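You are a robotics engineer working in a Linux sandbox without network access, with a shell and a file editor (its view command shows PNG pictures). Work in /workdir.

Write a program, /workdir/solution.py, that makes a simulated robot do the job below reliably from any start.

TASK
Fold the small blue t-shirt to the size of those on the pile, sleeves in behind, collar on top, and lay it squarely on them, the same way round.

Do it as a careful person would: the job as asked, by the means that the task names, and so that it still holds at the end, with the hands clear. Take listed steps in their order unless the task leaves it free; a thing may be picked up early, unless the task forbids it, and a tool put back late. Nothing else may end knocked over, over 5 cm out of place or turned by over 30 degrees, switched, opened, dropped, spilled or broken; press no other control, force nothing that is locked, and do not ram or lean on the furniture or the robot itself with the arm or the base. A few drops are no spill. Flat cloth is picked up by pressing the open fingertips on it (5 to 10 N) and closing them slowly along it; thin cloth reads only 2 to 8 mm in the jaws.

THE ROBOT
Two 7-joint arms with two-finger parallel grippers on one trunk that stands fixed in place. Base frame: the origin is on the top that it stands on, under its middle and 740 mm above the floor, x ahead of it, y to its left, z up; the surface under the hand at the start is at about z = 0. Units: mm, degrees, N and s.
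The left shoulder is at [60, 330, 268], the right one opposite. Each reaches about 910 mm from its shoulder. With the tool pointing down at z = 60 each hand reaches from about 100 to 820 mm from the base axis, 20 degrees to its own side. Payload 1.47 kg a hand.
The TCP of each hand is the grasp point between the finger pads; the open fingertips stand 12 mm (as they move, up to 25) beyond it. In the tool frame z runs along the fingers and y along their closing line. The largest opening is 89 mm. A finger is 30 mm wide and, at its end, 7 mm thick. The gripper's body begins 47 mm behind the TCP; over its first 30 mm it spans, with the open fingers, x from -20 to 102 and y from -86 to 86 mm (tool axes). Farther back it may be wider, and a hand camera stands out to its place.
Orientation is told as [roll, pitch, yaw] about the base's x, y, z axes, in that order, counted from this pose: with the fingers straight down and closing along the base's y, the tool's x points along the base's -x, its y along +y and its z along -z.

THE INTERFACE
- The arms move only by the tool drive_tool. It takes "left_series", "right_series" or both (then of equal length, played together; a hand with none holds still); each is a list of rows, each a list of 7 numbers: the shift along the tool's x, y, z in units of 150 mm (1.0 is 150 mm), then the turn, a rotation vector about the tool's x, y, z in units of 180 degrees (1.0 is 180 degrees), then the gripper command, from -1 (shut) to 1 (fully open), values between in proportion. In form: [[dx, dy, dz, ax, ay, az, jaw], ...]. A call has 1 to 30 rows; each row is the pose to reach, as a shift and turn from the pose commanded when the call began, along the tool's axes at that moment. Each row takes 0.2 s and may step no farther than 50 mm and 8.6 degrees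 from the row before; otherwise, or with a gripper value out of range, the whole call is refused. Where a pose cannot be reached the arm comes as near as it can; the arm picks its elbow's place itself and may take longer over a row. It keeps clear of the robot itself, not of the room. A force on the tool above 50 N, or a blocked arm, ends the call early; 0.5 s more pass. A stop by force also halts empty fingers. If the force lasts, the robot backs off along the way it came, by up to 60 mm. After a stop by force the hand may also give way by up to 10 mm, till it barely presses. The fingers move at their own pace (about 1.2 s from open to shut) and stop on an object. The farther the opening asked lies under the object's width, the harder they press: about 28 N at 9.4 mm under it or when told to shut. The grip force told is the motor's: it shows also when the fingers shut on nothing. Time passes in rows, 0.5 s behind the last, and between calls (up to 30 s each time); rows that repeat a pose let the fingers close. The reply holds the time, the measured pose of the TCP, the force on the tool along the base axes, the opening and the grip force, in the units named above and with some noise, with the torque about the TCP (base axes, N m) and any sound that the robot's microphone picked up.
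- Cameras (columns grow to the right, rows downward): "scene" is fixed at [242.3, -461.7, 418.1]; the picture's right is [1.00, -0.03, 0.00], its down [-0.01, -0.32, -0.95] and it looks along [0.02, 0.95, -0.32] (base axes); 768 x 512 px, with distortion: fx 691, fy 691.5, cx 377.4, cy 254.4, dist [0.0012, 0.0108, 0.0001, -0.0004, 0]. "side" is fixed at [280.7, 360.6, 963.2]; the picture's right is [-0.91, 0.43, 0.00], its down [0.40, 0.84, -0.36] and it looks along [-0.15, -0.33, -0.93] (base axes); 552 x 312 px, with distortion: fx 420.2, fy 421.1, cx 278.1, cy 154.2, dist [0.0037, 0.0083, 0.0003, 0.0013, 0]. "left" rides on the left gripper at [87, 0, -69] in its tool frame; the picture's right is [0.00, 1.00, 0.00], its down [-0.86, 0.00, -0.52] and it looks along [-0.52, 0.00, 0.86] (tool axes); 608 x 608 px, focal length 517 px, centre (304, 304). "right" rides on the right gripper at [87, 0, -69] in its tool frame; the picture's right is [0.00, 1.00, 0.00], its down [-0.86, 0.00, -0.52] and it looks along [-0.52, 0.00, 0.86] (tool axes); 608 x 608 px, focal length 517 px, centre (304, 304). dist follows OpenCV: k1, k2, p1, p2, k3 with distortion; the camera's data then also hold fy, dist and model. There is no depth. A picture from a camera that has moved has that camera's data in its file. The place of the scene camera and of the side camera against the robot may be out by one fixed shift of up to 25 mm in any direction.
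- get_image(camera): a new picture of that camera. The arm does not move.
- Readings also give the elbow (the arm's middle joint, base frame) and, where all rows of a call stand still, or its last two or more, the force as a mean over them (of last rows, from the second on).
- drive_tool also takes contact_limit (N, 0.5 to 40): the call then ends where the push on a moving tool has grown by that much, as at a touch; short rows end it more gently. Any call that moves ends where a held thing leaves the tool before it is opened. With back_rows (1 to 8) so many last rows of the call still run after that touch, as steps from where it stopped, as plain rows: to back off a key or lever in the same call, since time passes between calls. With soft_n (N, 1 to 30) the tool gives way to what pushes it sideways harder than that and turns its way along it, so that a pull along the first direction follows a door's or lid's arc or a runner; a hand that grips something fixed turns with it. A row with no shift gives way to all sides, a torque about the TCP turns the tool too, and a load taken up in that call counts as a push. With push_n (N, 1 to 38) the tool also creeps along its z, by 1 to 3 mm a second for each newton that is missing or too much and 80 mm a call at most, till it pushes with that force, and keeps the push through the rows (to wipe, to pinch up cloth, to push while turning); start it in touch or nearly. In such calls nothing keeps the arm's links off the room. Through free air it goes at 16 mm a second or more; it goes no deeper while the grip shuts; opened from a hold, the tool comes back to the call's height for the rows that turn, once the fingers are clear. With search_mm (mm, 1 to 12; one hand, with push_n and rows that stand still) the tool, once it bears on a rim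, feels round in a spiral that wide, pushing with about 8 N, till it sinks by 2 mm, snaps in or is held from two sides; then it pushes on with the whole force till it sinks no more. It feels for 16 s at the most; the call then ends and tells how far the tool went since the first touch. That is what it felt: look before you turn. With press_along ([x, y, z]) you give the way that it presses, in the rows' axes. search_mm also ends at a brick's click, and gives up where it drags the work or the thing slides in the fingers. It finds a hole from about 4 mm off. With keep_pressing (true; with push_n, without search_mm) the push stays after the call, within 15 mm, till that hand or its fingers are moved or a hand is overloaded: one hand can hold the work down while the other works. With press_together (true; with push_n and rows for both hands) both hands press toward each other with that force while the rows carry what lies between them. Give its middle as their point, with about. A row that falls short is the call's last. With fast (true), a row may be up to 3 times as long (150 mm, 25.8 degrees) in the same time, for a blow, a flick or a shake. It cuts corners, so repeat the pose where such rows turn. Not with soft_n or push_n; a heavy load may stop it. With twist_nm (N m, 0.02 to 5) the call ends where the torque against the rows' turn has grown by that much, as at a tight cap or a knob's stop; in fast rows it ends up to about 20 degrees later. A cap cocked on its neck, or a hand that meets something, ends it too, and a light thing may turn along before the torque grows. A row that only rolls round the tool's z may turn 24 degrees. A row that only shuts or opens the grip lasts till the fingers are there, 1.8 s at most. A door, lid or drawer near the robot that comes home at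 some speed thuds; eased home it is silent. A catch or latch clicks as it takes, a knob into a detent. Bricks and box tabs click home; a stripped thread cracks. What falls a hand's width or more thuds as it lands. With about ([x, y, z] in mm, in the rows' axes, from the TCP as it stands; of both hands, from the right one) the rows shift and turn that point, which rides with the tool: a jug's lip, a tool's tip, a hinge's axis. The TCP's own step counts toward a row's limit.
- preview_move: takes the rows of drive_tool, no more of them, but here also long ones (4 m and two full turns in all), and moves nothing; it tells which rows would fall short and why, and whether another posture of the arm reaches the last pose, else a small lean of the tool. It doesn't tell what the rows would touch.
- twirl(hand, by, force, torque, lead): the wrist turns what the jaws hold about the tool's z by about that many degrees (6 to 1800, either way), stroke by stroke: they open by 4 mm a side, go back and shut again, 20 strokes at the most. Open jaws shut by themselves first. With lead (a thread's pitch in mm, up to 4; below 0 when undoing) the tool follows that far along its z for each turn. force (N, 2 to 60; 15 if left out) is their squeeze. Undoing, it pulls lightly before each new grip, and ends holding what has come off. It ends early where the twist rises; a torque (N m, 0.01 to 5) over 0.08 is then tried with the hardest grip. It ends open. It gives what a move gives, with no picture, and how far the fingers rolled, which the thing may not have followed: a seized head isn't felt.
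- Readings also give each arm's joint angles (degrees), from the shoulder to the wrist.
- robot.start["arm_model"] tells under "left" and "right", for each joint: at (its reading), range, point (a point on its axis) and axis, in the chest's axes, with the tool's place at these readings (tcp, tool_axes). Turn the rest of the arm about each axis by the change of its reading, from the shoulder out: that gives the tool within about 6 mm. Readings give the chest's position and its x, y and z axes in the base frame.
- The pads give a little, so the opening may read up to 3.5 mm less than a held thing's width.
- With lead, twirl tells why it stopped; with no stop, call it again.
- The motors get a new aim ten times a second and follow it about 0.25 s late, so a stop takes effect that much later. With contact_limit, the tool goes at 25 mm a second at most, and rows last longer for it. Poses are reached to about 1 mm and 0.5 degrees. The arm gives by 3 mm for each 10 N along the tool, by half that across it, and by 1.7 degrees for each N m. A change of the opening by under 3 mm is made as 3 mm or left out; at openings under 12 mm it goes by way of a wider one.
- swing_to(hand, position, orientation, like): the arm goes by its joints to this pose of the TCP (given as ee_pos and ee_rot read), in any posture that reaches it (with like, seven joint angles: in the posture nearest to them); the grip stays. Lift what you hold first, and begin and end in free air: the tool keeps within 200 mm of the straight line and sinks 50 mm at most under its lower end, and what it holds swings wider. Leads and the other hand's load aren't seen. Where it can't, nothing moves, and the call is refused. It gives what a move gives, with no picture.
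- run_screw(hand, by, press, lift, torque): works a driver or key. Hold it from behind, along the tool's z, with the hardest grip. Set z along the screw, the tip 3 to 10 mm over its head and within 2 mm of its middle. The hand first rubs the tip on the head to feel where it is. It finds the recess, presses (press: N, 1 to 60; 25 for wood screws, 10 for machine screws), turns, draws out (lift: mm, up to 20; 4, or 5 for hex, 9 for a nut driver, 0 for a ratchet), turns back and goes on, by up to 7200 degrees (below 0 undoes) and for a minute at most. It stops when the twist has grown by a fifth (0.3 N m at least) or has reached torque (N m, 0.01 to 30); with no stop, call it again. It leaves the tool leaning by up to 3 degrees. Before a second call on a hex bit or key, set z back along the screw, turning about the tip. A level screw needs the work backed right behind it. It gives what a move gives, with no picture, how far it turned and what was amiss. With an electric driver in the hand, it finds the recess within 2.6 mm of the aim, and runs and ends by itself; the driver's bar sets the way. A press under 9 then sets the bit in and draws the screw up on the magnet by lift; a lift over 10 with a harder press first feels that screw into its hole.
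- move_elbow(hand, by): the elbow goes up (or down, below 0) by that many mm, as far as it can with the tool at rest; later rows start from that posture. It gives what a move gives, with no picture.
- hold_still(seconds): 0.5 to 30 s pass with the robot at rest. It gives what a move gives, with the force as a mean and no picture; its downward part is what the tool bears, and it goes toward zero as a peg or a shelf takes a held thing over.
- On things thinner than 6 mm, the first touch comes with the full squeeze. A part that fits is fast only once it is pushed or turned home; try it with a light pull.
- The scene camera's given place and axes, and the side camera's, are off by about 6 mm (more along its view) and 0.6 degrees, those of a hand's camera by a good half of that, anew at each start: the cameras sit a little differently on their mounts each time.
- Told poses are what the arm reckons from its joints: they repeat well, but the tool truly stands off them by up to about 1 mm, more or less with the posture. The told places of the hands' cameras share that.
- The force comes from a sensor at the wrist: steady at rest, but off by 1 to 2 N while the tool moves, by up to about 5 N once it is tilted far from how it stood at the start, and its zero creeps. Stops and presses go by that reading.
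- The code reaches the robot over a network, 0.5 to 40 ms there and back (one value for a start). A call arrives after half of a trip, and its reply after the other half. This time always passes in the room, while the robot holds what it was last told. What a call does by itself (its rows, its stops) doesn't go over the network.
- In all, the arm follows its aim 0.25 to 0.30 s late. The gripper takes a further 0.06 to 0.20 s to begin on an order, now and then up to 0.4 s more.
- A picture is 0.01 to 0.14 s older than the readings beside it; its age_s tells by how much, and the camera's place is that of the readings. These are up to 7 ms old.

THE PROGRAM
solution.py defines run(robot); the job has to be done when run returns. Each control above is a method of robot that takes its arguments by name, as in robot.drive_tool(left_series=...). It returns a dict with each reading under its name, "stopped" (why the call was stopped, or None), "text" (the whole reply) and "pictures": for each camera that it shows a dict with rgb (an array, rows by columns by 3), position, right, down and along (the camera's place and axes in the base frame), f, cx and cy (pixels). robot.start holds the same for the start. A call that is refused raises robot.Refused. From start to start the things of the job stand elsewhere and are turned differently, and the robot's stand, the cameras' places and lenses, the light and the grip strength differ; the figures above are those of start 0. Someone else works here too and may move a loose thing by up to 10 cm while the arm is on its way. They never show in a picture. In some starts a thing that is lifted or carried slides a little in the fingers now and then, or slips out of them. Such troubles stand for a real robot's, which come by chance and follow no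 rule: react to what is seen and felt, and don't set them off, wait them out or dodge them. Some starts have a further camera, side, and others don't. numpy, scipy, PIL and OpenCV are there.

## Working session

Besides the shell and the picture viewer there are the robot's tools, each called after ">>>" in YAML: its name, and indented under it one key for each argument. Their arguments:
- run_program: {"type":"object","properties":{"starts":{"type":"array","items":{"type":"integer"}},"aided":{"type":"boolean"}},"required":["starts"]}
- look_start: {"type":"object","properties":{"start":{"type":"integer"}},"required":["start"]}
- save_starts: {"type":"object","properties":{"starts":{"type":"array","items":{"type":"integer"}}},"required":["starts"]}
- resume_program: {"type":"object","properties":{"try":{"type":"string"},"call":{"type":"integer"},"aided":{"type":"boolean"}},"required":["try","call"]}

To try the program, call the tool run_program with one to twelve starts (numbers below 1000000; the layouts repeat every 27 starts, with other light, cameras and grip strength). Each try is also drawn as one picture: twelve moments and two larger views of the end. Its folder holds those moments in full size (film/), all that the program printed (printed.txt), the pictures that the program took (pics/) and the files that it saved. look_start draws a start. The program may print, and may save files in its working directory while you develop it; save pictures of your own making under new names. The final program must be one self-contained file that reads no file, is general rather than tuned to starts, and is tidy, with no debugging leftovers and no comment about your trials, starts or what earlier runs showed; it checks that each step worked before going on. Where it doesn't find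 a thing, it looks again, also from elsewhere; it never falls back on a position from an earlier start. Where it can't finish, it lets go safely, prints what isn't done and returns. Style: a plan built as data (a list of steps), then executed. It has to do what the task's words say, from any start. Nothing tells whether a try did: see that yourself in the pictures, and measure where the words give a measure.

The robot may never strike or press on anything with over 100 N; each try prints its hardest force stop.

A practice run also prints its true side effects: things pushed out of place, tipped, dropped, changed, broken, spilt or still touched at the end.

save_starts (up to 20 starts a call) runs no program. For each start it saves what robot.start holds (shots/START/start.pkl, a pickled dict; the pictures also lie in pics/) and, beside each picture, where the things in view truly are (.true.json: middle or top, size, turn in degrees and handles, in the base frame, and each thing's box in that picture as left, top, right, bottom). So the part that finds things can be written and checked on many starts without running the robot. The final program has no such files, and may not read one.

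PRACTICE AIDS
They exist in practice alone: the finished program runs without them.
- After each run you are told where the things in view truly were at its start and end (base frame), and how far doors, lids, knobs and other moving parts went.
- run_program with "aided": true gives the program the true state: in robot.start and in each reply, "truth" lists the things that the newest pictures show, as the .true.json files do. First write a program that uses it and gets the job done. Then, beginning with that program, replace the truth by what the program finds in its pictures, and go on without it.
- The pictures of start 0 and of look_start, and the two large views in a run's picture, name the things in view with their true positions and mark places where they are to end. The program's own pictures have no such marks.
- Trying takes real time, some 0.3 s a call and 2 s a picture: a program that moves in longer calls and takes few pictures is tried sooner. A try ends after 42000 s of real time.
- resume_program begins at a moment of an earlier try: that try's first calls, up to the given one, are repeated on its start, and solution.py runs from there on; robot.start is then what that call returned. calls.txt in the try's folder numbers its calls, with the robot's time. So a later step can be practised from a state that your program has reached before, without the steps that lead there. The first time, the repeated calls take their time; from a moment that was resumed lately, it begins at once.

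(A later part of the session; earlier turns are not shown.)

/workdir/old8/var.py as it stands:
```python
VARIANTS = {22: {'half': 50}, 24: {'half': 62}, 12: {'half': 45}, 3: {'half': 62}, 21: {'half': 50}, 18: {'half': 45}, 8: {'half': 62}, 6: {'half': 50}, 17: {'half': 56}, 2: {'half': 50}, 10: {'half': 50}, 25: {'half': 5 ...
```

```bash
cd /workdir && for d in runs/020_*; do echo "== $d"; ls $d | head -5 | tr '\n' ' '; echo; grep -E '^(SETBACK|MISS|AGAIN|HOOKED|PACKET|OFF|FINAL|WAY|NOWAY|STATE|SITE|Not done|CRASH|    STOP)' $d/log.txt | cut -c1-200; done
```

```text
== runs/020_start108
calls.txt film film.png log.txt pics 
STATE 34264 0.29 up False [380.8  26. ] -48 misfit 40.99 sleeves -60.0
SITE [545.5  52.3] -50 [16.6  5.   0.   0. ]
    STOP stopped in row 3 (right hand): the force on the tool changed by as much as was asked; the commanded pose now lies on the row's line, as far along as t
STATE 92560 0.37 up False [303.9 477.7] 113 misfit 18.16 sleeves -8.0
    STOP stopped in row 3 (left hand): the force on the tool changed by as much as was asked; the commanded pose now lies on the row's line, as far along as th
STATE 129596 0.54 down False [565.1  51.1] -48 misfit 0.83 sleeves 34.0
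NOWAY -32 inf
    STOP stopped in row 3 (right hand): the force on the tool changed by as much as was asked; the commanded pose now lies on the row's line, as far along as t
STATE 113076 0.38 up True [276.6 405.9] 120 misfit 18.16 sleeves 32.0
NOWAY -42 inf
SITE [172.5 295.7] 164 [25.   2.8 21.8  0. ]
NOWAY -42 inf
NOWAY -42 inf
NOWAY -42 inf
NOWAY -42 inf
NOWAY -42 inf
NOWAY -19 inf
    STOP stopped in row 3 (left hand): the force on the tool changed by as much as was asked; the commanded pose now lies on the row's line, as far along as th
STATE 112092 0.37 up False [534.3 384.8] 39 misfit 4.64 sleeves 28.0
    STOP stopped in row 3 (left hand): the force on the tool changed by as much as was asked; the commanded pose now lies on the row's line, as far along as th
STATE 118544 0.43 up True [169.5 250.3] 171 misfit 1.64 sleeves -20.0
    STOP stopped in row 3 (left hand): the force on the tool changed by as much as was asked; the commanded pose now lies on the row's line, as far along as th
STATE 109752 0.4 down False [536.1  80.4] -49 misfit 1.8 sleeves 2.0
    STOP stopped in row 2 (right hand): the force on the tool changed by as much as was asked; the commanded pose now lies on the row's line, as far along as t
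STATE 121684 0.43 down False [226.7  95.7] -133 misfit 2.88 sleeves 32.0
NOWAY -89 inf
NOWAY -89 inf
    STOP stopped in row 2 (left hand): the force on the tool changed by as much as was asked; the commanded pose now lies on the row's line, as far along as th
STATE 142660 0.72 down False [200.2 290.4] 165 misfit 0.5 sleeves 50.0
NOWAY -71 inf
NOWAY -71 inf
NOWAY -79 inf
NOWAY -79 inf
    STOP stopped in row 2 (left hand): the force on the tool changed by as much as was asked; the commanded pose now lies on the row's line, as far along as th
SETBACK Could not spread the shirt out face down: it does not work out.
Not done: spread the shirt out face down; draw the sleeves out; fold one side and its sleeve in; fold the other side and its sleeve in; fold the hem up; turn the folded shirt round; lay the shirt on t
== runs/020_start110
calls.txt film film.png log.txt pics 
STATE 33736 0.3 up False [ 429.5 -258.1] -57 misfit 41.32 sleeves -54.0
SITE [ 617.9 -152.2] -17 [16.5 16.8 25.  25. ]
    STOP stopped in row 4 (right hand): the force on the tool changed by as much as was asked; the commanded pose now lies on the row's line, as far along as t
STATE 99672 0.43 up True [224.9  73.4] 140 misfit 18.16 sleeves -18.0
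    STOP stopped in row 4 (left hand): the force on the tool changed by as much as was asked; the commanded pose now lies on the row's line, as far along as th
STATE 134108 0.64 down False [ 617.4 -153.9] -16 misfit 0.68 sleeves 38.0
    STOP stopped in row 5 (left hand): the force on the tool changed by as much as was asked; the commanded pose now lies on the row's line, as far along as th
PACKET 172.0 221.0 0.96 4.9
PACKET 172.0 221.0 0.96 4.9
PACKET 170.0 217.0 0.95 2.2
PACKET 170.0 217.0 0.95 2.2
WAY 0 (0, 0) -32
WAY 0 (20, 0) -36
WAY 0 (0, 20) -35
WAY 0 (40, 0) -34
WAY 0 (0, 40) -38
WAY 45 (0, 0) -15
WAY 45 (20, 0) -22
WAY 45 (0, 20) -24
WAY 45 (40, 0) -5
WAY 45 (0, 40) -39
WAY 85 (0, 0) -15
WAY 85 (20, 0) -6
WAY 85 (0, 20) -27
WAY 125 (0, 0) -17
OFF 8 -55
OFF 6 4
FINAL print 0.83 creases 436 over 18.6 [(3, 17), (-5, 5), (13, 19)]
SETBACK Could not draw it into place: the shirt is creased.
STATE 21792 0.19 down False [ 522.9 -205.1] -51 misfit 50.44 sleeves -84.0
    STOP stopped in row 2 (right hand): the force on the tool changed by as much as was asked; the commanded pose now lies on the row's line, as far along as t
STATE 57780 0.32 up False [467.7  99.6] 19 misfit 20.76 sleeves -80.0
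SETBACK Could not spread the shirt out face down: it does not work out.
Not done: spread the shirt out face down; draw the sleeves out; fold one side and its sleeve in; fold the other side and its sleeve in; fold the hem up; turn the folded shirt round; lay the shirt on t
== runs/020_start112
calls.txt film film.png log.txt pics 
STATE 33700 0.27 up False [ 476.6 -254.3] -39 misfit 43.17 sleeves -64.0
SITE [ 600.1 -117.6] -14 [19.2 16.8 22.5 25. ]
    STOP stopped in row 4 (right hand): the force on the tool changed by as much as was asked; the commanded pose now lies on the row's line, as far along as t
STATE 89832 0.4 up False [193.4  86.7] 145 misfit 18.16 sleeves -4.0
    STOP stopped in row 3 (left hand): the force on the tool changed by as much as was asked; the commanded pose now lies on the row's line, as far along as th
STATE 116496 0.43 down False [145.3 -92.8] -180 misfit 2.84 sleeves -34.0
SITE [167. -30.] 180 [25.  16.8 25.  20. ]
    STOP stopped in row 3 (right hand): the force on the tool changed by as much as was asked; the commanded pose now lies on the row's line, as far along as t
STATE 118144 0.42 down False [189.5 -59.8] -179 misfit 2.04 sleeves -18.0
    STOP stopped in row 3 (right hand): the force on the tool changed by as much as was asked; the commanded pose now lies on the row's line, as far along as t
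STATE 120608 0.47 down False [652.2 -46.7] -4 misfit 0.85 sleeves 6.0
    STOP stopped in row 5 (left hand): the force on the tool changed by as much as was asked; the commanded pose now lies on the row's line, as far along as th
    STOP stopped in row 3 (left hand): the force on the tool changed by as much as was asked; the commanded pose now lies on the row's line, as far along as th
SETBACK Could not draw the sleeves out: it does not work out.
STATE 124332 0.45 down False [645.2 -48.2] -6 misfit 1.08 sleeves 24.0
    STOP stopped in row 2 (left hand): the force on the tool changed by as much as was asked; the commanded pose now lies on the row's line, as far along as th
STATE 124108 0.5 down False [ 609.  -110.1] -11 misfit 0.84 sleeves 12.0
    STOP stopped in row 4 (left hand): the force on the tool changed by as much as was asked; the commanded pose now lies on the row's line, as far along as th
STATE 135112 0.6 down False [573.8 -88.3] -9 misfit 0.97 sleeves 10.0
    STOP stopped in row 2 (left hand): the force on the tool changed by as much as was asked; the commanded pose now lies on the row's line, as far along as th
STATE 130532 0.64 down False [605.3 -97. ] -12 misfit 0.92 sleeves 18.0
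    STOP stopped in row 5 (left hand): the force on the tool changed by as much as was asked; the commanded pose now lies on the row's line, as far along as th
PACKET 182.0 219.0 0.95 6.0
PACKET 182.0 219.0 0.95 6.0
PACKET 178.0 213.0 0.96 4.6
PACKET 178.0 213.0 0.96 4.6
WAY 0 (0, 0) -1
WAY 0 (20, 0) 1
WAY 0 (0, 20) -4
WAY 45 (0, 0) 1
OFF -1 -21
OFF 13 0
FINAL print 0.94 creases 116 over 16.5 [(0, 18), (-2, 8), (12, 14)]
SETBACK Could not draw it into place: a part of the shirt sticks out.
Not done: draw it into place.
== runs/020_start113
calls.txt film film.png log.txt pics 
STATE 34284 0.26 up False [358.2 430.4] 102 misfit 43.27 sleeves -52.0
SITE [657.5 237.6] -19 [12.   5.   0.  13.2]
    STOP stopped in row 5 (right hand): the force on the tool changed by as much as was asked; the commanded pose now lies on the row's line, as far along as t
STATE 68268 0.34 up False [489.8 238.4] -29 misfit 25.67 sleeves -6.0
    STOP stopped in row 4 (right hand): the force on the tool changed by as much as was asked; the commanded pose now lies on the row's line, as far along as t
STATE 130348 0.53 down False [533.4 497.2] 61 misfit 1.88 sleeves 70.0
NOWAY -46 inf
SITE [284.1 436.5] 155 [22.5  3.8 17.8  0. ]
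NOWAY -46 inf
NOWAY -46 inf
NOWAY -204 inf
NOWAY -204 inf
NOWAY -45 inf
NOWAY -47 inf
NOWAY -47 inf
NOWAY -128 inf
    STOP stopped in row 3 (left hand): the force on the tool changed by as much as was asked; the commanded pose now lies on the row's line, as far along as th
STATE 107136 0.46 up True [295.2 486.3] 131 misfit 7.92 sleeves 0.0
    STOP stopped in row 4 (left hand): the force on the tool changed by as much as was asked; the commanded pose now lies on the row's line, as far along as th
STATE 136592 0.68 down False [671.6 258. ] -17 misfit 0.72 sleeves 44.0
NOWAY -186 inf
NOWAY -185 inf
NOWAY -182 inf
NOWAY -182 inf
NOWAY 2 26.0
PACKET 176.0 219.0 0.94 5.0
PACKET 176.0 219.0 0.94 5.0
PACKET 176.0 229.0 0.92 4.0
PACKET 176.0 229.0 0.92 4.0
WAY 0 (0, 0) 2
OFF 24 -15
FINAL print 0.91 creases 376 over 21.6 [(14, 22), (-6, -4), (-2, 2)]
SETBACK Could not draw it into place: the shirt lies askew on the pile.
Not done: draw it into place.
== runs/020_start117
calls.txt film film.png log.txt pics 
STATE 34732 0.3 up False [400.  290.9] 88 misfit 43.37 sleeves -50.0
SITE [521.3 260.1] 34 [ 6.5  6.2 18.8  8. ]
    STOP stopped in row 4 (left hand): the force on the tool changed by as much as was asked; the commanded pose now lies on the row's line, as far along as th
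STATE 99928 0.44 up True [106.1  69. ] -166 misfit 18.16 sleeves -4.0
    STOP stopped in row 3 (left hand): the force on the tool changed by as much as was asked; the commanded pose now lies on the row's line, as far along as th
STATE 130656 0.62 down False [532.9 278.5] 34 misfit 0.96 sleeves 36.0
    STOP stopped in row 6 (right hand): the force on the tool changed by as much as was asked; the commanded pose now lies on the row's line, as far along as t
PACKET 188.0 225.0 0.91 3.6
PACKET 188.0 225.0 0.91 3.6
PACKET 188.0 219.0 0.92 2.5
PACKET 188.0 219.0 0.92 2.5
WAY 0 (0, 0) 5
OFF 17 6
FINAL print 0.96 creases 244 over 16.5 [(9, 17), (1, 5), (3, 5)]
== runs/020_start118
calls.txt film film.png log.txt pics 
STATE 32652 0.32 up False [ 387.2 -272.2] -71 misfit 41.41 sleeves -56.0
SITE [ 592.7 -107.7] -11 [19.2 16.2 24.2 25. ]
    STOP stopped in row 5 (left hand): the force on the tool changed by as much as was asked; the commanded pose now lies on the row's line, as far along as th
STATE 95548 0.47 up True [144.2  94.6] 143 misfit 18.16 sleeves -12.0
    STOP stopped in row 3 (left hand): the force on the tool changed by as much as was asked; the commanded pose now lies on the row's line, as far along as th
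STATE 130184 0.56 down False [590.3 -88.2] -9 misfit 0.52 sleeves 50.0
PACKET 174.0 211.0 0.93 2.9
PACKET 174.0 211.0 0.93 2.9
PACKET 172.0 217.0 0.92 3.4
PACKET 172.0 217.0 0.92 3.4
WAY 0 (0, 0) -19
WAY 0 (20, 0) -10
WAY 0 (0, 20) -22
WAY 0 (40, 0) -23
WAY 0 (0, 40) -25
WAY 45 (0, 0) -17
WAY 45 (20, 0) -3
WAY 45 (0, 20) -20
WAY 85 (0, 0) -2
OFF 17 -95
OFF 9 16
FINAL print 0.89 creases 80 over 27.6 [(1, 9), (11, 19), (24, 28)]
SETBACK Could not draw it into place: the shirt lies askew on the pile.
STATE 26476 0.29 up True [291.3  40.1] 115 misfit 45.93 sleeves -78.0
    STOP stopped in row 4 (right hand): the force on the tool changed by as much as was asked; the commanded pose now lies on the row's line, as far along as t
STATE 42984 0.36 up False [379.4 113.2] 67 misfit 24.69 sleeves -114.0
    STOP stopped in row 4 (right hand): the force on the tool changed by as much as was asked; the commanded pose now lies on the row's line, as far along as t
STATE 53860 0.32 down False [ 321.4 -177.8] -41 misfit 37.06 sleeves -30.0
SITE [167. -30.] 180 [25.  16.8 25.  20. ]
SETBACK Could not spread the shirt out face down: it does not work out.
Not done: spread the shirt out face down; draw the sleeves out; fold one side and its sleeve in; fold the other side and its sleeve in; fold the hem up; turn the folded shirt round; lay the shirt on t
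== runs/020_start119
calls.txt film film.png log.txt pics 
STATE 33784 0.3 up False [465.8  55.4] -70 misfit 41.01 sleeves -58.0
SITE [640.2 155.2] -46 [15.8  3.4  0.   2.9]
    STOP stopped in row 3 (right hand): the force on the tool changed by as much as was asked; the commanded pose now lies on the row's line, as far along as t
STATE 94804 0.41 up True [383.9 527.7] 110 misfit 18.16 sleeves -14.0
    STOP stopped in row 2 (left hand): the force on the tool changed by as much as was asked; the commanded pose now lies on the row's line, as far along as th
STATE 124872 0.6 down False [643.9 159.1] -44 misfit 0.93 sleeves 26.0
    STOP stopped in row 8 (left hand): the force on the tool changed by as much as was asked; the commanded pose now lies on the row's line, as far along as th
NOWAY -251 inf
NOWAY -248 inf
NOWAY -223 inf
NOWAY -223 inf
PACKET 166.0 211.0 0.95 5.2
PACKET 166.0 211.0 0.95 5.2
PACKET 166.0 223.0 0.93 3.2
PACKET 166.0 223.0 0.93 3.2
WAY 0 (0, 0) 5
OFF 17 -28
OFF -1 13
FINAL print 0.93 creases 172 over 32.0 [(-1, 9), (5, 9), (23, 33)]
SETBACK Could not draw it into place: the shirt lies askew on the pile.
STATE 28384 0.31 up True [378.2 291.6] 167 misfit 48.35 sleeves -72.0
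    STOP stopped in row 3 (right hand): the force on the tool changed by as much as was asked; the commanded pose now lies on the row's line, as far along as t
SETBACK Could not spread the shirt out face down: it does not work out.
Not done: spread the shirt out face down; draw the sleeves out; fold one side and its sleeve in; fold the other side and its sleeve in; fold the hem up; turn the folded shirt round; lay the shirt on t
== runs/020_start121
calls.txt film film.png log.txt pics 
STATE 33028 0.31 up False [410.6 -55.2] -57 misfit 41.4 sleeves -56.0
SITE [513.2 273.4] 34 [ 5.   4.8 18.6 15. ]
    STOP stopped in row 4 (right hand): the force on the tool changed by as much as was asked; the commanded pose now lies on the row's line, as far along as t
STATE 91680 0.44 up True [94.7 76.6] -162 misfit 18.16 sleeves -4.0
    STOP stopped in row 3 (left hand): the force on the tool changed by as much as was asked; the commanded pose now lies on the row's line, as far along as th
STATE 123836 0.55 down False [500.6 299.9] 38 misfit 0.44 sleeves 16.0
    STOP stopped in row 4 (left hand): the force on the tool changed by as much as was asked; the commanded pose now lies on the row's line, as far along as th
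    STOP stopped in row 3 (left hand): the force on the tool passed its limit at 74 N (the readings are from after the stop); the commanded pose is now the mea
PACKET 202.0 219.0 0.94 2.9
PACKET 202.0 219.0 0.94 2.9
PACKET 202.0 219.0 0.93 3.5
PACKET 202.0 219.0 0.93 3.5
WAY 0 (0, 0) 5
OFF -1 6
FINAL print 0.87 creases 312 over 26.4 [(9, 13), (21, 27), (5, 9)]
SETBACK Could not draw it into place: the shirt lies askew on the pile.
STATE 24744 0.23 up True [246.1 109.4] -162 misfit 50.44 sleeves -76.0
    STOP stopped in row 7 (left hand): the force on the tool changed by as much as was asked; the commanded pose now lies on the row's line, as far along as th
STATE 58572 0.33 up False [338.1 -74. ] -53 misfit 20.97 sleeves -62.0
    STOP stopped in row 5 (left hand): the force on the tool changed by as much as was asked; the commanded pose now lies on the row's line, as far along as th
SETBACK Could not spread the shirt out face down: it does not work out.
Not done: spread the shirt out face down; draw the sleeves out; fold one side and its sleeve in; fold the other side and its sleeve in; fold the hem up; turn the folded shirt round; lay the shirt on t
== runs/020_start123
calls.txt film film.png log.txt pics 
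STATE 34364 0.3 up False [168.5 222.5] 82 misfit 43.43 sleeves -52.0
SITE [495.6 157.6] 17 [ 22.  -13.   12.   -6.2]
    STOP stopped in row 4 (left hand): the force on the tool changed by as much as was asked; the commanded pose now lies on the row's line, as far along as th
STATE 100912 0.35 up True [-13.1  45.2] -175 misfit 18.16 sleeves 18.0
    STOP stopped in row 3 (left hand): the force on the tool changed by as much as was asked; the commanded pose now lies on the row's line, as far along as th
STATE 130792 0.61 down False [466.2 199.7] 23 misfit 0.44 sleeves 18.0
    STOP stopped in row 6 (left hand): the force on the tool changed by as much as was asked; the commanded pose now lies on the row's line, as far along as th
STATE 136176 0.59 down False [489.7 114.4] 9 misfit 1.19 sleeves 82.0
    STOP stopped in row 2 (right hand): the force on the tool changed by as much as was asked; the commanded pose now lies on the row's line, as far along as t
STATE 136008 0.63 down False [498.2 172.6] 17 misfit 0.46 sleeves 46.0
    STOP stopped in row 8 (right hand): the force on the tool changed by as much as was asked; the commanded pose now lies on the row's line, as far along as t
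NOWAY -20 inf
NOWAY -74 inf
NOWAY -16 inf
NOWAY -74 inf
NOWAY -15 inf
NOWAY -74 inf
MISS the fingers catch no cloth
NOWAY -19 inf
NOWAY -74 inf
NOWAY -14 inf
NOWAY -74 inf
NOWAY -14 inf
NOWAY -74 inf
MISS the fingers catch no cloth
NOWAY -36 inf
NOWAY -74 inf
NOWAY -36 inf
NOWAY -74 inf
NOWAY -36 inf
NOWAY -74 inf
NOWAY -36 inf
NOWAY -74 inf
SETBACK Could not fold the other side and its sleeve in: the arms have no room for the next move.
STATE 108232 0.43 down False [491.5 188.2] 25 misfit 20.76 sleeves -54.0
NOWAY -10 29.0
    STOP stopped in row 3 (left hand): the force on the tool changed by as much as was asked; the commanded pose now lies on the row's line, as far along as th
STATE 112816 0.48 down False [450.8 179.4] 23 misfit 2.26 sleeves -30.0
    STOP stopped in row 3 (right hand): the force on the tool changed by as much as was asked; the commanded pose now lies on the row's line, as far along as t
STATE 112360 0.51 down False [487.3 197.9] 24 misfit 2.34 sleeves -38.0
    STOP stopped in row 2 (right hand): the force on the tool changed by as much as was asked; the commanded pose now lies on the row's line, as far along as t
SETBACK Could not spread the shirt out face down: it does not work out.
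Not done: spread the shirt out face down; draw the sleeves out; fold one side and its sleeve in; fold the other side and its sleeve in; fold the hem up; turn the folded shirt round; lay the shirt on t
== runs/020_start128
calls.txt film film.png log.txt pics 
STATE 33236 0.24 up False [455.3  -0.4] -82 misfit 41.04 sleeves -60.0
SITE [673.3  -9. ] -17 [15.8 14.7 19.1 15. ]
    STOP stopped in row 4 (left hand): the force on the tool changed by as much as was asked; the commanded pose now lies on the row's line, as far along as th
STATE 91692 0.36 up True [278.6 187.8] 143 misfit 18.16 sleeves -22.0
    STOP stopped in row 3 (right hand): the force on the tool changed by as much as was asked; the commanded pose now lies on the row's line, as far along as t
STATE 137636 0.71 down False [697.8  11.1] -12 misfit 0.47 sleeves 70.0
    STOP stopped in row 4 (right hand): the force on the tool changed by as much as was asked; the commanded pose now lies on the row's line, as far along as t
STATE 141756 0.79 down False [647.4   9.3] -16 misfit 0.68 sleeves 82.0
PACKET 178.0 211.0 0.93 3.8
PACKET 178.0 211.0 0.93 3.8
PACKET 180.0 209.0 0.92 2.5
PACKET 180.0 209.0 0.92 2.5
WAY 0 (0, 0) 5
OFF 13 -10
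FINAL print 0.94 creases 156 over 17.7 [(9, 19), (-7, -3), (2, 10)]
== runs/020_start131
calls.txt film film.png log.txt pics 
STATE 34568 0.29 up False [314.5 383.1] 97 misfit 43.24 sleeves -52.0
SITE [521.2 259. ] 34 [ 7.4  6.2 18.8 11.2]
    STOP stopped in row 4 (left hand): the force on the tool changed by as much as was asked; the commanded pose now lies on the row's line, as far along as th
STATE 80108 0.37 up False [152.6 222.6] 133 misfit 21.58 sleeves -10.0
    STOP stopped in row 3 (right hand): the force on the tool changed by as much as was asked; the commanded pose now lies on the row's line, as far along as t
STATE 92112 0.35 down False [199.2 -23.7] -135 misfit 4.92 sleeves -64.0
SITE [167. 210.] 180 [25.   9.5 25.   0. ]
    STOP stopped in row 4 (left hand): the force on the tool changed by as much as was asked; the commanded pose now lies on the row's line, as far along as th
STATE 124956 0.46 down False [570.8 359.9] 38 misfit 3.52 sleeves 80.0
NOWAY -39 inf
NOWAY -39 inf
    STOP stopped in row 3 (right hand): the force on the tool changed by as much as was asked; the commanded pose now lies on the row's line, as far along as t
STATE 109740 0.41 down False [547.3 160.8] 22 misfit 2.84 sleeves -8.0
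    STOP stopped in row 3 (left hand): the force on the tool changed by as much as was asked; the commanded pose now lies on the row's line, as far along as th
STATE 133788 0.65 down False [601.5  92.3] -20 misfit 0.62 sleeves 28.0
    STOP stopped in row 3 (left hand): the force on the tool changed by as much as was asked; the commanded pose now lies on the row's line, as far along as th
STATE 110076 0.44 up True [215.3 -52. ] -132 misfit 1.77 sleeves -6.0
AGAIN right
    STOP stopped in row 2 (right hand): the force on the tool changed by as much as was asked; the commanded pose now lies on the row's line, as far along as t
STATE 114992 0.42 down False [541.  250.8] 34 misfit 1.26 sleeves 0.0
STATE 136624 0.68 down False [469.2 253.5] 39 misfit 3.2 sleeves 66.0
    STOP stopped in row 3 (left hand): the force on the tool changed by as much as was asked; the commanded pose now lies on the row's line, as far along as th
SETBACK Could not spread the shirt out face down: it does not work out.
Not done: spread the shirt out face down; draw the sleeves out; fold one side and its sleeve in; fold the other side and its sleeve in; fold the hem up; turn the folded shirt round; lay the shirt on t
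== runs/020_start133
calls.txt film film.png log.txt pics 
STATE 34816 0.3 up False [316.2  36.5] 88 misfit 43.2 sleeves -52.0
SITE [665.2 -97.4] -5 [15.8 16.2 25.  25. ]
    STOP stopped in row 4 (right hand): the force on the tool changed by as much as was asked; the commanded pose now lies on the row's line, as far along as t
STATE 103488 0.5 up True [203.2  19.7] 155 misfit 18.16 sleeves -4.0
    STOP stopped in row 2 (right hand): the force on the tool changed by as much as was asked; the commanded pose now lies on the row's line, as far along as t
STATE 145652 0.82 down False [657.8 -83.7] -3 misfit 0.58 sleeves 84.0
PACKET 198.0 223.0 0.91 3.3
PACKET 198.0 223.0 0.91 3.3
PACKET 198.0 225.0 0.91 5.8
PACKET 198.0 225.0 0.91 5.8
WAY 0 (0, 0) -1
WAY 0 (20, 0) 2
OFF 21 4
FINAL print 0.94 creases 12 over 19.5 [(6, 12), (12, 16), (13, 21)]
```

```bash
cd /workdir && cat base.py top.py
```

```text
import re
from itertools import combinations, permutations, product

import cv2
import numpy as np
from scipy import ndimage
from scipy.optimize import least_squares
from scipy.spatial import cKDTree
from scipy.spatial.transform import Rotation

HANDS = ("left", "right")
SIDE = {"left": 1, "right": -1}
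OTHER = {"left": "right", "right": "left"}
TOOL_DOWN = np.diag([-1.0, 1.0, -1.0])
CAMERA_IN_TOOL = np.array([87.0, 0.0, -69.0])
CAMERA_SLANT = 31.1
OPEN = 89.0
BASES = {"left": np.array([60.0, 330.0, 268.0]), "right": np.array([60.0, -330.0, 268.0])}


def norm(v):
    return np.linalg.norm(v, axis=-1)


def unit(v):
    return v / np.maximum(norm(v)[..., None], 1e-9)


def heading(v):
    v = np.asarray(v, float)
    return np.degrees(np.arctan2(v[..., 1], v[..., 0]))


def toward(angle):
    return np.stack([np.cos(np.radians(angle)), np.sin(np.radians(angle))], -1)


def wrap(angle):
    return (angle + 180.0) % 360.0 - 180.0


def turned(v, angle):
    c, s = toward(angle)
    return np.asarray(v, float) @ np.array([[c, s], [-s, c]])


def tip_length(opening):
    """How far the fingertips stand beyond the TCP."""
    return np.sqrt(55.0 ** 2 - (opening / 2 - 9) ** 2) - 30.0


# A pose is [x, y, z, spin, lean x, lean y, opening]: spin is the heading of the hand's camera
# side, lean the angle from straight down times the way that the fingers point.

def pose(xy, z, spin, lean=(0, 0), opening=0.0):
    return np.array([xy[0], xy[1], z, spin, lean[0], lean[1], opening], float)


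def changed(p, xy=None, z=None, spin=None, lean=None, opening=None):
    p = p.copy()
    for where, value in ((slice(0, 2), xy), (2, z), (3, spin), (slice(4, 6), lean), (6, opening)):
        if value is not None:
            p[where] = value
    return p


def axes_of(poses):
    """The tool's axes as columns, for one pose or an array of them."""
    flat = np.radians(np.reshape(poses, (-1, 7)))
    zero = np.zeros(len(flat))
    turn = Rotation.from_rotvec(np.c_[flat[:, 5], -flat[:, 4], zero]) * Rotation.from_rotvec(np.c_[zero, zero, flat[:, 3] + np.pi])
    return (turn.as_matrix() @ TOOL_DOWN).reshape(np.shape(poses)[:-1] + (3, 3))


def bearing(hand, xy):
    return heading(np.asarray(xy)[..., :2] - BASES[hand][:2])


def eye(position, spin, pitch):
    """Pose that puts the camera at position, looking pitch degrees from straight down, over the fingers."""
    p = pose((0, 0), 0, spin, toward(spin) * (CAMERA_SLANT - pitch), OPEN)
    p[:3] = np.asarray(position, float) - axes_of(p) @ CAMERA_IN_TOOL
    return p


PARKED = {hand: pose((310, 330 * SIDE[hand]), 480, 0, opening=OPEN) for hand in HANDS}
PARKED_JOINTS = [0, -34, 0, 105, 0, 110, 0]


class Setback(Exception):
    """A step did not work out; the shirt has to be spread out anew."""


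class Miss(Exception):
    """The hands did not get to the cloth or caught none; the step can be tried again."""


class Arms:
    """Moves the hands through poses and keeps what was last commanded."""

    def __init__(self, robot):
        self.robot = robot
        self.reply = robot.start
        self.at = {}
        for hand in HANDS:
            opening = self.opening(hand)
            self.at[hand] = pose((0, 0), 0, 0, opening=0.0 if opening < 12 else opening)
            self.adopt(hand)

    def opening(self, hand):
        return self.reply[hand + "_opening"]

    def force(self, hand):
        return np.array(self.reply[hand + "_ft_force"])

    def position(self, hand):
        return np.array(self.reply[hand + "_ee_pos"], float)

    def adopt(self, hand):
        """Takes the measured pose as the commanded one."""
        turn = Rotation.from_euler("xyz", self.reply[hand + "_ee_rot"], degrees=True).as_matrix()
        z = (turn @ TOOL_DOWN)[:, 2]
        lean = unit(z[:2]) * np.degrees(np.arccos(np.clip(-z[2], -1, 1)))
        upright = cv2.Rodrigues(np.radians([-lean[1], lean[0], 0.0]))[0] @ turn
        place = self.position(hand)
        if self.force(hand)[2] > 3:
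            place[2] -= 0.3 * self.force(hand)[2]
        wound = bearing(hand, place) + SIDE[hand] * self.reply[hand + "_joint angles"][6]
        spin = wound + wrap(heading(upright[:, 0]) + 180 - wound)
        self.at[hand] = pose(place, place[2], spin, lean, self.at[hand][6])

    def rows(self, paths, step, turn):
        """Cuts the paths, which pass their way points together, into rows."""
        last = {h: self.at[h] for h in paths}
        rows = {h: [] for h in paths}
        for k in range(max(map(len, paths.values()))):
            goal = {h: path[min(k, len(path) - 1)] for h, path in paths.items()}
            count = 1
            for h in paths:
                d = goal[h] - last[h]
                angle = np.hypot(d[3], np.linalg.norm(d[4:6]))
                while True:
                    count = max(count, int(np.ceil(max(np.linalg.norm(d[:3]) / step, angle / turn) - 1e-6)))
                    frames = axes_of(np.linspace(last[h], goal[h], count + 1))
                    cosine = min(np.trace(a.T @ b) for a, b in zip(frames, frames[1:])) / 2 - 0.5
                    if cosine > np.cos(np.radians(turn + 0.2)):
                        break
                    count += 1
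            for h in paths:
                rows[h] += [last[h] + (goal[h] - last[h]) * i / count for i in range(1, count + 1)]
            last = goal
        return rows

    def series(self, rows, winding=False):
        """Poses as the rows of one call; winding counts their turns on past a half turn."""
        series = {}
        for hand, poses in rows.items():
            poses, frame = np.array(poses), axes_of(self.at[hand])
            turns = Rotation.from_matrix(frame.T @ axes_of(poses)).as_rotvec() / np.pi
            for i in range(1, len(turns) if winding else 0):
                turns[i] = min((turns[i], turns[i] - 2 * unit(turns[i])), key=lambda turn: norm(turn - turns[i - 1]))
            jaws = np.clip(2 * poses[:, 6] / OPEN - 1, -1, 1)
            series[hand + "_series"] = np.c_[(poses[:, :3] - self.at[hand][:3]) @ frame / 150, turns, jaws].tolist()
        return series

    def shortfall(self, paths):
        """By how many mm and degrees the robot expects to fall short of the paths."""
        rows = {h: poses[:30] for h, poses in self.rows(paths, 600.0, 70.0).items()}
        try:
            text = self.robot.preview_move(**self.series(rows, winding=True))["text"]
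        except self.robot.Refused as e:
            print('PREVIEW refused', e)
            return 0.0
        if "fall short" in text: print('PREVIEW', text[:200].replace('\n', ' / '))
        figures = re.findall(r"short by ([\d.]+) mm and ([\d.]+) degrees", text)
        return max([float(mm) + float(degrees) for mm, degrees in figures], default=50.0 * ("fall short" in text))

    def go(self, paths, step=48.0, turn=8.2, **options):
        """Plays the paths (hand: pose or list of poses); returns why it stopped early, or None."""
        rows = self.rows({h: p if isinstance(p, list) else [p] for h, p in paths.items()}, step, turn)
        for first in range(0, len(next(iter(rows.values()))), 30):
            part = {hand: poses[first:first + 30] for hand, poses in rows.items()}
            self.reply = self.robot.drive_tool(**self.series(part), **options)
            stopped = self.reply["stopped"]
            for hand, poses in part.items():
                self.at[hand] = poses[-1].copy()
                short = f"{hand} hand out of reach" in self.reply["text"]
                if stopped or short or "push_n" in options or norm(self.at[hand][:3] - self.position(hand)) > 8:
                    self.adopt(hand)
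            if stopped:
                return stopped
        return None

    def parked(self, hand):
        return norm(self.position(hand) - PARKED[hand][:3]) < 15

    def straighten(self, hand):
        """Swings an arm into its parked posture if it has got stuck on the way or holds its elbow out of line."""
        joints = self.reply[hand + "_joint angles"]
        if self.parked(hand) and abs(self.reply[hand + "_elbow"][1] - BASES[hand][1]) < 45 and joints[5] > 0:
            return
        try:
            self.reply = self.robot.swing_to(hand=hand, position=PARKED[hand][:3].tolist(), orientation=[0, 0, 180], like=PARKED_JOINTS)
        except self.robot.Refused as e:
            print('SWING refused', e)
            return
        self.adopt(hand)

    def picture(self, camera):
        return self.robot.get_image(camera=camera)["pictures"][camera]


def project(picture, points):
    d = np.asarray(points, float) - picture["position"]
    depth = np.maximum(d @ picture["along"], 1e-3)
    return np.stack([picture["cx"] + picture["f"] * (d @ picture["right"]) / depth,
                     picture["cy"] + picture["f"] * (d @ picture["down"]) / depth], -1)


def on_plane(picture, pixels, z):
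    pixels = np.asarray(pixels, float)
    rays = (picture["along"] + (pixels[..., :1] - picture["cx"]) / picture["f"] * picture["right"]
            + (pixels[..., 1:] - picture["cy"]) / picture["f"] * picture["down"])
    return (picture["position"] + rays * (z - picture["position"][2]) / rays[..., 2:])[..., :2]


def finger_shade():
    mask = np.zeros((608, 608), np.uint8)
    left = np.array([[0, 445], [30, 383], [92, 383], [128, 495], [92, 608], [0, 608]])
    cv2.fillPoly(mask, [left, np.array([[608, 445], [572, 383], [490, 383], [457, 490], [495, 608], [608, 608]])], 1)
    return mask.astype(bool)


FINGERS = finger_shade()


def disc(radius):
    return cv2.getStructuringElement(cv2.MORPH_ELLIPSE, (2 * radius + 1, 2 * radius + 1))


def blueness(rgb, blur):
    smooth = cv2.GaussianBlur(rgb.astype(np.float32), (0, 0), blur)
    return (smooth[..., 2] - smooth[..., 0]) / (smooth[..., 2] + smooth[..., 0] + 12), smooth.max(2)


# The table is mapped in square cells; rows run along x and columns along y.

CELL = 2.0
GRID_ORIGIN = np.array([-100.0, -900.0])
GRID_SHAPE = (500, 900)


def cells(xy):
    """Map pixels (column, row) of places on the table."""
    return ((np.asarray(xy, float) - GRID_ORIGIN) / CELL)[..., ::-1]


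def places(pixels):
    return np.asarray(pixels, float)[..., ::-1] * CELL + GRID_ORIGIN


GRID = places(np.dstack(np.indices(GRID_SHAPE)[::-1]))


def sample(grid, xy):
    where = np.moveaxis(cells(xy)[..., ::-1], -1, 0)
    return ndimage.map_coordinates(grid, where.reshape(2, -1), order=1, mode="nearest").reshape(where.shape[1:])


def filled(polygon):
    mask = np.zeros(GRID_SHAPE, np.uint8)
    cv2.fillPoly(mask, [np.round(cells(polygon) * 8).astype(np.int32)], 1, shift=3)
    return mask.astype(bool)


def depth_in(mask):
    """Distance to the mask's edge, below zero outside of it."""
    inside, outside = (cv2.distanceTransform(m.astype(np.uint8), cv2.DIST_L2, 5) for m in (mask, ~mask))
    return np.where(mask, inside - 0.5, 0.5 - outside) * CELL


def patches(mask, least):
    """The connected parts of at least that area, largest first."""
    labels, _ = ndimage.label(mask)
    areas = np.bincount(labels.ravel())[1:] * CELL ** 2
    return [labels == i + 1 for i in np.argsort(-areas) if areas[i] >= least]


class View:
    """A picture as a map of the plane at height z."""

    def __init__(self, picture, z):
        self.picture = picture
        self.eye = np.asarray(picture["position"], float)
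        uv = np.clip(project(picture, np.dstack([GRID, np.full(GRID_SHAPE, z)])), -50, 700).astype(np.float32)
        clear = cv2.erode((~FINGERS).astype(np.uint8), disc(2), borderValue=0)
        self.rgb = cv2.remap(picture["rgb"], uv, None, cv2.INTER_LINEAR, borderMode=cv2.BORDER_REPLICATE)
        self.seen = cv2.remap(clear, uv, None, cv2.INTER_NEAREST).astype(bool)
        blue, self.bright = blueness(self.rgb, 0.6)
        wood = blue[self.seen & (blue < -0.08)]
        self.blue = blue - (np.median(wood) if len(wood) else -0.25)
        self.cloth = self.find_cloth()

    def find_cloth(self):
        bluish = (self.blue > 0.25) & (self.bright > 8) & self.seen
        labels, count = ndimage.label(cv2.morphologyEx(bluish.astype(np.uint8), cv2.MORPH_OPEN, disc(1)))
        index = np.arange(count + 1)
        dyed = ndimage.sum(self.blue > 0.37, labels, index) > np.maximum(150, 0.4 * np.bincount(labels.ravel()))
        dyed[0] = False
        return ndimage.binary_fill_holes(dyed[labels])

    def logo(self, patch):
        """Where the pale print shows on a patch of cloth."""
        inner = depth_in(patch) > 5
        if not inner.any():
            return inner
        pale = (self.bright > 1.3 * np.median(self.bright[patch])) & (self.blue < 0.7 * np.median(self.blue[patch]))
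        return cv2.morphologyEx((inner & pale).astype(np.uint8), cv2.MORPH_OPEN, disc(1)).astype(bool)

    def whole(self, patch):
        return not (cv2.dilate(patch.astype(np.uint8), disc(2)).astype(bool) & ~self.seen).any()

    def edges(self):
        shade = np.log(cv2.GaussianBlur(self.rgb.astype(np.float32), (0, 0), 1.3) + 10)
        slope = np.hypot(*np.gradient(shade, axis=(0, 1))).max(2)
        return slope > 0.06

    def creases(self):
        shade = np.log(cv2.GaussianBlur(self.rgb.sum(2).astype(np.float32), (0, 0), 1.2) + 20)
        return np.hypot(*np.gradient(shade)) > 0.05


def outline(mask, spacing=3.0):
    """Evenly spaced points round the largest patch, counter-clockwise."""
    contours = cv2.findContours(mask.astype(np.uint8), cv2.RETR_EXTERNAL, cv2.CHAIN_APPROX_NONE)[0]
    contour = places(max(contours, key=cv2.contourArea)[:, 0])
    return resample(ndimage.gaussian_filter1d(contour, 1.0, axis=0, mode="wrap"), spacing)


def resample(polygon, spacing):
    if cv2.contourArea(polygon.astype(np.float32), oriented=True) < 0:
        polygon = polygon[::-1]
    ring = np.vstack([polygon, polygon[:1]])
    run = np.r_[0, np.cumsum(np.linalg.norm(np.diff(ring, axis=0), axis=1))]
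    at = np.linspace(0, run[-1], int(run[-1] / spacing), endpoint=False)
    return np.stack([np.interp(at, run, ring[:, 0]), np.interp(at, run, ring[:, 1])], 1)


def tips(ring, arm=11, widest=135):
    """The outline's outward corners, sharpest first: (place, inward direction, angle)."""
    a, b = np.roll(ring, arm, 0) - ring, np.roll(ring, -arm, 0) - ring
    angle = np.degrees(np.arctan2(b[:, 0] * a[:, 1] - b[:, 1] * a[:, 0], (a * b).sum(1))) % 360
    sharp = (angle == ndimage.minimum_filter1d(angle, 2 * arm - 3, mode="wrap")) & (angle < widest)
    found = [(ring[i], unit(unit(a[i]) + unit(b[i])), angle[i]) for i in np.flatnonzero(sharp)]
    return sorted(found, key=lambda tip: tip[2])


def merged(views, layers):
    """Takes each cell from the view that sees it most squarely."""
    distance = [np.where(v.seen, np.linalg.norm(GRID - v.eye[:2], axis=2), 1e6) for v in views]
    return np.choose(np.argmin(distance, axis=0), layers) & (np.min(distance, axis=0) < 1e6)


def bare_top(views, cloth):
    """The table top that lies open round the cloth, and under it."""
    blocked = merged(views, [v.edges() for v in views]) | ~np.any([v.seen for v in views], axis=0)
    blocked &= depth_in(np.any([v.cloth for v in views], axis=0)) < -35
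    wide = depth_in(~blocked) > 30
    labels, _ = ndimage.label(wide)
    return depth_in(labels == np.bincount(labels[cloth & wide]).argmax()) > -30
```

```bash
cd /workdir && cat plan.py && cat mk.sh var.py dev.py
```

```text
# An arm is a chain of balls: column, upper arm, forearm, wrist, gripper, camera and fingers.

COLUMN = np.array([[0.0, 0.0, -210.0], [0.0, 0.0, -110.0], [0.0, 0.0, 0.0]])
HAND_BALLS = np.array([[0, 0, -247], [0, 0, -170], [0, 0, -100], [0, 40, -60], [0, -40, -60], [80, 0, -75], [0, 0, 0]], float)
RADII = np.array([62, 55, 72, 65, 65, 65, 55, 50, 52, 48, 45, 45, 30, 30, 28, 22], float)
MAST = np.array([[0.0, 0.0, 40.0], [0.0, 0.0, 110.0], [-40.0, 0.0, 250.0], [-60.0, 0.0, 400.0]])
TRUNK = np.vstack([BASES["left"] + COLUMN, BASES["right"] + COLUMN, MAST])
TRUNK_RADII = np.array([78, 72, 72] * 2 + [55] * 4, float)
FINGERTIP = 24.0
AMPLE = 25.0
PARTED, BRUSH = 30.0, 36.0
LEANS = np.vstack([[0, 0]] + [size * toward(np.arange(0, 360, 45)) for size in (13, 27, 42)])
MORE_LEANS = np.vstack([[0, 0]] + [size * toward(np.arange(0, 360, 30)) for size in (10, 20, 31, 43, 55, 67, 78)])


def arm_balls(hand, poses):
    """Middles of the balls, and the distance from the shoulder to the wrist."""
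    axes, shoulder = axes_of(poses), BASES[hand]
    lower = poses[..., None, :3] + HAND_BALLS @ np.swapaxes(axes, -1, -2)
    z, reach = axes[..., 2], lower[..., 0, :] - shoulder
    reach = reach - 76 * unit(reach - z * (reach * z).sum(-1, keepdims=True))
    span, line = norm(reach), unit(reach)
    along = np.clip((span ** 2 + 298 ** 2 - 351 ** 2) / (2 * span + 1e-6), -297, 297)[..., None]
    elbow = along * line + np.sqrt(298 ** 2 - along ** 2) * unit([0, 0, 1] - line * line[..., 2:])
    links = [elbow * t for t in (0.35, 0.7, 1)] + [elbow + (reach - elbow) * t for t in (0.33, 0.66, 1)]
    column = np.broadcast_to(COLUMN, lower.shape[:-2] + COLUMN.shape)
    return np.concatenate([shoulder + column, shoulder + np.stack(links, -2), lower], -2), span


def gap(a, a_radii, b, b_radii):
    squared = (a * a).sum(-1)[..., None] + (b * b).sum(-1)[..., None, :] - 2 * a @ np.swapaxes(b, -1, -2)
    return (np.sqrt(np.maximum(squared, 0)) - a_radii[:, None] - b_radii).min((-1, -2))


def shared(*paths):
    """The ways of sharing one or two paths out to the hands."""
    return [dict(zip(hands, paths)) for hands in permutations(HANDS, len(paths))]


class Room:
    """Where the table top is free, and how well the arms fit over it."""

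    def __init__(self, top, pile, pile_height):
        rows = np.flatnonzero(top.sum(1) > 100)
        self.wall = GRID[rows[-1], 0, 0] + 10
        self.free = depth_in(top & ~pile)
        self.off_pile, self.pile_height = -depth_in(pile), pile_height
        self.clear_of_tall = depth_in(top | (GRID[..., 0] < self.wall - 170)) + 10

    def ease(self, hand, poses):
        """Room to spare for one arm, in mm, and its balls."""
        balls, span = arm_balls(hand, poses)
        lower, radii = balls[..., 8:, :], RADII[8:]
        xy, z = lower[..., :2], lower[..., 2]
        things = [np.maximum(sample(self.free, xy) + 8, z - 55), np.maximum(sample(self.clear_of_tall, xy), z - 220),
                  self.wall - 10 - lower[..., 0], np.maximum(sample(self.off_pile, xy), z - self.pile_height) - 6]
        limits = [636 - span, 0.4 * (span - 140), 3 * (np.min(things, axis=0) - radii).min(-1), 3 * (z - radii - 15)[..., :-1].min(-1),
                  gap(lower, radii, TRUNK, TRUNK_RADII)]
        return np.min(limits, axis=0), balls

    def ease_of_both(self, poses):
        (left, left_balls), (right, right_balls) = (self.ease(hand, poses[hand]) for hand in HANDS)
        return np.minimum(np.minimum(left, right), gap(left_balls, RADII, right_balls, RADII))

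    def ease_along(self, paths):
        """The least room to spare on the way through these poses."""
        poses = {h: np.vstack([np.linspace(a, b, 8) for a, b in zip(path, path[1:])]) for h, path in paths.items()}
        return (self.ease_of_both(poses) if len(poses) == 2 else self.ease(*next(iter(poses.items())))[0]).min()

    def windings(self, hand, paths):
        """The spins that a hand may begin its path with, half a turn apart; the one that suits wrist and camera comes first."""
        path = np.array(paths[hand])
        out = bearing(hand, path)

        def trouble(spins):
            camera = path[:, :2] + 90 * toward(spins)
            crowded = max(150 - norm(camera[:, None] - TRUNK[[0, 3, 6], :2]).min(), camera[:, 0].max() + 60 - self.wall, 0)
            if len(paths) == 2:
                crowded += max(300 - norm(camera - np.array(paths[OTHER[hand]])[:, :2]).min(), 0) / 3
            return max(np.abs(spins - out).max() - 160, 0) + 0.3 * crowded + 0.02 * np.abs(spins - out).max()
        either = [min((path[:, 3] + 360 * k + half for k in range(-2, 3)), key=trouble) for half in (0, 180)]
        return [spins[0] for spins in sorted(either, key=trouble)]

    def fit(self, paths, spins=None, pinch=True, leans=LEANS, twisting=0.0):
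        """Turns paths of the fingertips into paths of the hands, leaned as far as they need to be.

        At a pinch, the first point, both fingers have to stand level; twisting is the price of a degree of lean along the
        pinched fold at the end. Returns the room to spare and the paths."""
        options, ease, balls, strain = {}, {}, {}, 0
        for hand, path in paths.items():
            path = np.array(path)
            first = spins[hand] if spins else self.windings(hand, paths)[0]
            wanted, out = path[:, 3] + 180 * np.round((first - path[0, 3]) / 180), bearing(hand, path)
            path[:, 3] = np.clip(wanted, out - 162, out + 162)
            strain = max(strain, np.abs(wanted - path[:, 3]).max())
            poses = np.repeat(path[:, None], len(leans), 1)
            poses[..., 4:6] += leans
            if pinch:
                poses[0, :, 4:6] = path[0, 4:6] + np.linspace(-30, 30, len(leans))[:, None] * toward(path[0, 3])
            axes = axes_of(poses)
            poses[..., :3] -= FINGERTIP * axes[..., 2]
            poses[..., 2] += 15 * np.abs(axes[..., 2, 0]) + (7 + poses[..., 6] / 2) * np.abs(axes[..., 2, 1])
            options[hand] = poses
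            ease[hand], balls[hand] = self.ease(hand, poses)
        cost = {h: 0.25 * norm(options[h][..., 4:6] - np.array(paths[h])[:, None, 4:6]) for h in paths}
        for hand in paths:
            cost[hand][0] *= 2 if pinch else 1
            cost[hand][-2:] += twisting * np.abs(leans @ toward(paths[hand][-1][3]))
        if len(paths) == 2:
            spare = np.minimum(np.minimum(ease["left"][:, :, None], ease["right"][:, None]),
                               gap(balls["left"][:, :, None], RADII, balls["right"][:, None], RADII))
            merit = np.minimum(spare, AMPLE) - cost["left"][:, :, None] - cost["right"][:, None]
            picks = dict(zip(HANDS, np.divmod(merit.reshape(len(merit), -1).argmax(1), len(leans))))
        else:
            (hand,) = paths
            merit = np.minimum(ease[hand], AMPLE) - cost[hand]
            picks = {hand: merit.argmax(1)}
        fitted = {h: [poses[i] for poses, i in zip(options[h], picks[h])] for h in paths}
        worst = min(merit.reshape(len(merit), -1).max(1).min(), self.ease_along(fitted) + 8)
        crossing = max(r[1] - l[1] for l, r in zip(paths["left"], paths["right"])) if len(paths) == 2 else 0
        return worst - max(strain - 10, 0) - 0.2 * max(crossing - 100, 0), fitted

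    def best_fit(self, *paths):
        """Fits one or two fingertip paths to the hands that they suit better."""
        return max((self.fit(share) for share in shared(*paths)), key=lambda fitted: fitted[0])

    def ways(self, shares, **options):
        """All fits of these shares of the work, with each hand turned either way round; the roomiest comes first."""
        ways = []
        for paths in shares:
            windings = {hand: self.windings(hand, paths) for hand in paths}
            for picks in product((0, 1), repeat=len(paths)):
                spare, fitted = self.fit(paths, {h: windings[h][pick] for h, pick in zip(paths, picks)}, **options)
                ways.append((spare - 3 * sum(picks), fitted))
        return sorted(ways, key=lambda way: -way[0])

    def site(self, footprint, merit, angle, near):
        """The frame, turned about by angle and not far from near, where the footprint lies free and merit(frame) is best."""
        centres, middle = np.array(list(product(range(120, 740, 30), range(-420, 560, 30))), float), footprint.mean(0)

        def framed(q):
            return Frame(q[:2], q[2]).shifted(-middle)

        def worth(q):
            parts = np.r_[min(sample(self.free, framed(q).to_table(footprint)).min() + 10, AMPLE), merit(framed(q))]
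            return parts.min() + 0.3 * parts.mean() - 0.06 * abs(q[2] - angle) - 0.03 * max(norm(q[:2] - near) - 250, 0)

        ranked, scatter = [], np.random.default_rng(0)
        for turn in angle + np.arange(-60, 61, 12):
            spread = centres[:, None] + Frame((0, 0), turn).to_table(footprint - middle)
            far = np.max([norm(centres - BASES[hand][:2]) for hand in HANDS], axis=0)
            crowded = np.maximum(135 - norm(spread[:, :, None] - TRUNK[[0, 3, 6], :2]).min((1, 2)), 0)
            rough = np.minimum(sample(self.free, spread).min(1), AMPLE) - 0.5 * crowded - 0.15 * np.abs(far - 480)
            seeds = []
            for centre in centres[np.argsort(-rough)[:100]]:
                if len(seeds) < 9 and all(norm(centre - seed[:2]) > 55 for seed in seeds):
                    seeds.append(np.r_[centre, turn])
            ranked += [(worth(seed), seed) for seed in seeds]
        for kept, trials, size in ((20, 10, 20), (40, 10, 24), (16, 24, 12), (6, 36, 7), (2, 36, 4)):
            ranked.sort(key=lambda entry: -entry[0])
            for i, _ in product(range(kept), range(trials)):
                if max(entry[0] for entry in ranked) < 22:
                    q = ranked[i][1] + size * scatter.normal(size=3) * [1, 1, 0.3]
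                    ranked[i] = max(ranked[i], (worth(q), q), key=lambda entry: entry[0])
        return framed(max(ranked, key=lambda entry: entry[0])[1])


class Frame:
    """Axes on the table: u across a shirt, to the left, and v down from its collar, which points along angle."""

    def __init__(self, origin, angle):
        self.origin, self.angle = np.asarray(origin, float), float(angle)
        self.axes = np.array([toward(self.angle + 90), -toward(self.angle)])

    def to_table(self, uv):
        return self.origin + np.asarray(uv, float) @ self.axes

    def from_table(self, xy):
        return (np.asarray(xy, float) - self.origin) @ self.axes.T

    def turned_about(self, uv, angle):
        pivot = self.to_table(uv)
        return Frame(pivot + turned(self.origin - pivot, angle), self.angle + angle)

    def shifted(self, uv):
        return Frame(self.to_table(uv), self.angle)

    def path(self, points, ridge, brush=BRUSH):
        """Fingertip path through (u, v, z) points; ridge is the way of the pinched fold, from the collar's.

        Letting go takes one more point: the parted fingers brush on over the edge that they held."""
        points = np.array(points, float)
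        path = [pose(self.to_table(p[:2]), p[2], self.angle + ridge) for p in points]
        if brush:
            path[-1][6] = PARTED
            path.append(changed(path[-1], xy=path[-1][:2] + brush * unit(path[-1][:2] - path[-2][:2])))
        return path
#!/bin/bash
cat "$@" dev.py > solution.py
VARIANTS = {}


import pickle, time, sys, traceback, builtins
np.set_printoptions(precision=1, suppress=True, linewidth=220)
_LOG = open('log.txt', 'w')
def print(*a, **k):
    _LOG.write(' '.join(map(str, a)) + '\n'); _LOG.flush()
class Spy:
    def __init__(s, robot):
        s.r = robot; s.start = robot.start; s.Refused = robot.Refused; s.t0 = time.time(); s.n = 0; s.last = robot.start; s.truth = robot.start.get('truth')
    def caller(s):
        f = sys._getframe(2)
        while f.f_code.co_name in ('go', 'picture', 'move', 'call', '<listcomp>', '<dictcomp>', 'carry', 'look', 'look_at_whole'): f = f.f_back
        return f.f_code.co_name
    def shirt(s):
        for t in s.truth or []:
            if t['name'].startswith('small'): return t
    def __getattr__(s, name):
        def call(**k):
            tag = s.caller(); rep = getattr(s.r, name)(**k)
            if name == 'preview_move': return rep
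            s.n += 1; s.truth = rep.get('truth') or s.truth
            if name == 'get_image':
                P = rep['pictures'][k['camera']]
                P2 = dict(P, truth=rep.get('truth'), state={a: b for a, b in s.last.items() if a[:4] in ('left', 'righ')})
                pickle.dump(P2, open(f'v_{s.n:03d}_{tag}_{k["camera"]}.pkl', 'wb'))
                print(f'#{s.n} pic {tag} {k["camera"]}'); return rep
            L = s.last = rep; r = lambda v: '[' + ' '.join(f'{x:.0f}' for x in v) + ']'
            rows = len(k.get('left_series') or k.get('right_series') or [])
            print(f"#{s.n} [{time.time()-s.t0:.0f}s t={L['time_s']:.1f}] {tag} n={rows}", *[f"{h[0]}:{r(L[h+'_ee_pos'][:2])[:-1]} {L[h+'_ee_pos'][2]}] {r(L[h+'_ee_rot'])} F{L[h+'_ft_force']} o{L[h+'_opening']} g{L[h+'_gripper_force']}" for h in HANDS if h + '_series' in k or name != 'drive_tool'])
            if L['stopped']: print('    STOP', L['stopped'][:150])
            for line in L['text'].split('\n'):
                if 'out of reach' in line or 'sound' in line or 'heard' in line: print('    NOTE', line[:220])
            t = s.shirt()
            if t and rep.get('truth'): print('      T', *[r(p) for p in t['own_corners'] + [t['neck']]], t['lies_open'], t['top_z'], 'q', r(L['left_joint angles']), r(L['right_joint angles']))
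            return rep
        return call
_run = run
LAYOUT = {(292, 147): 0, (250, -51): 1, (351, -131): 2, (343, 5): 3, (369, -155): 4, (401, 285): 5, (298, 57): 6, (333, 174): 7, (296, 68): 8, (403, 135): 9, (346, -134): 10, (419, 197): 11, (313, -3): 12, (337, 72): 13, (309, 172): 14, (162, 74): 15, (298, 129): 16, (383, -79): 17, (321, 2): 18, (357, 3): 19, (444, 148): 20, (300, -40): 21, (327, 69): 22, (338, 233): 23, (325, 50): 24, (323, -122): 25, (345, 76): 26}
VAR = {}
def run(robot):
    try:
        T = robot.start.get('truth'); k = T and LAYOUT.get(tuple(int(x) for x in T[0]['centre'][:2]))
        VAR.update(globals().get('VARIANTS', {}).get(k, {})); print('LAYOUT', k, VAR)
        _run(Spy(robot))
    except BaseException:
        print('CRASH', traceback.format_exc()); builtins.print(traceback.format_exc()[-300:])
```

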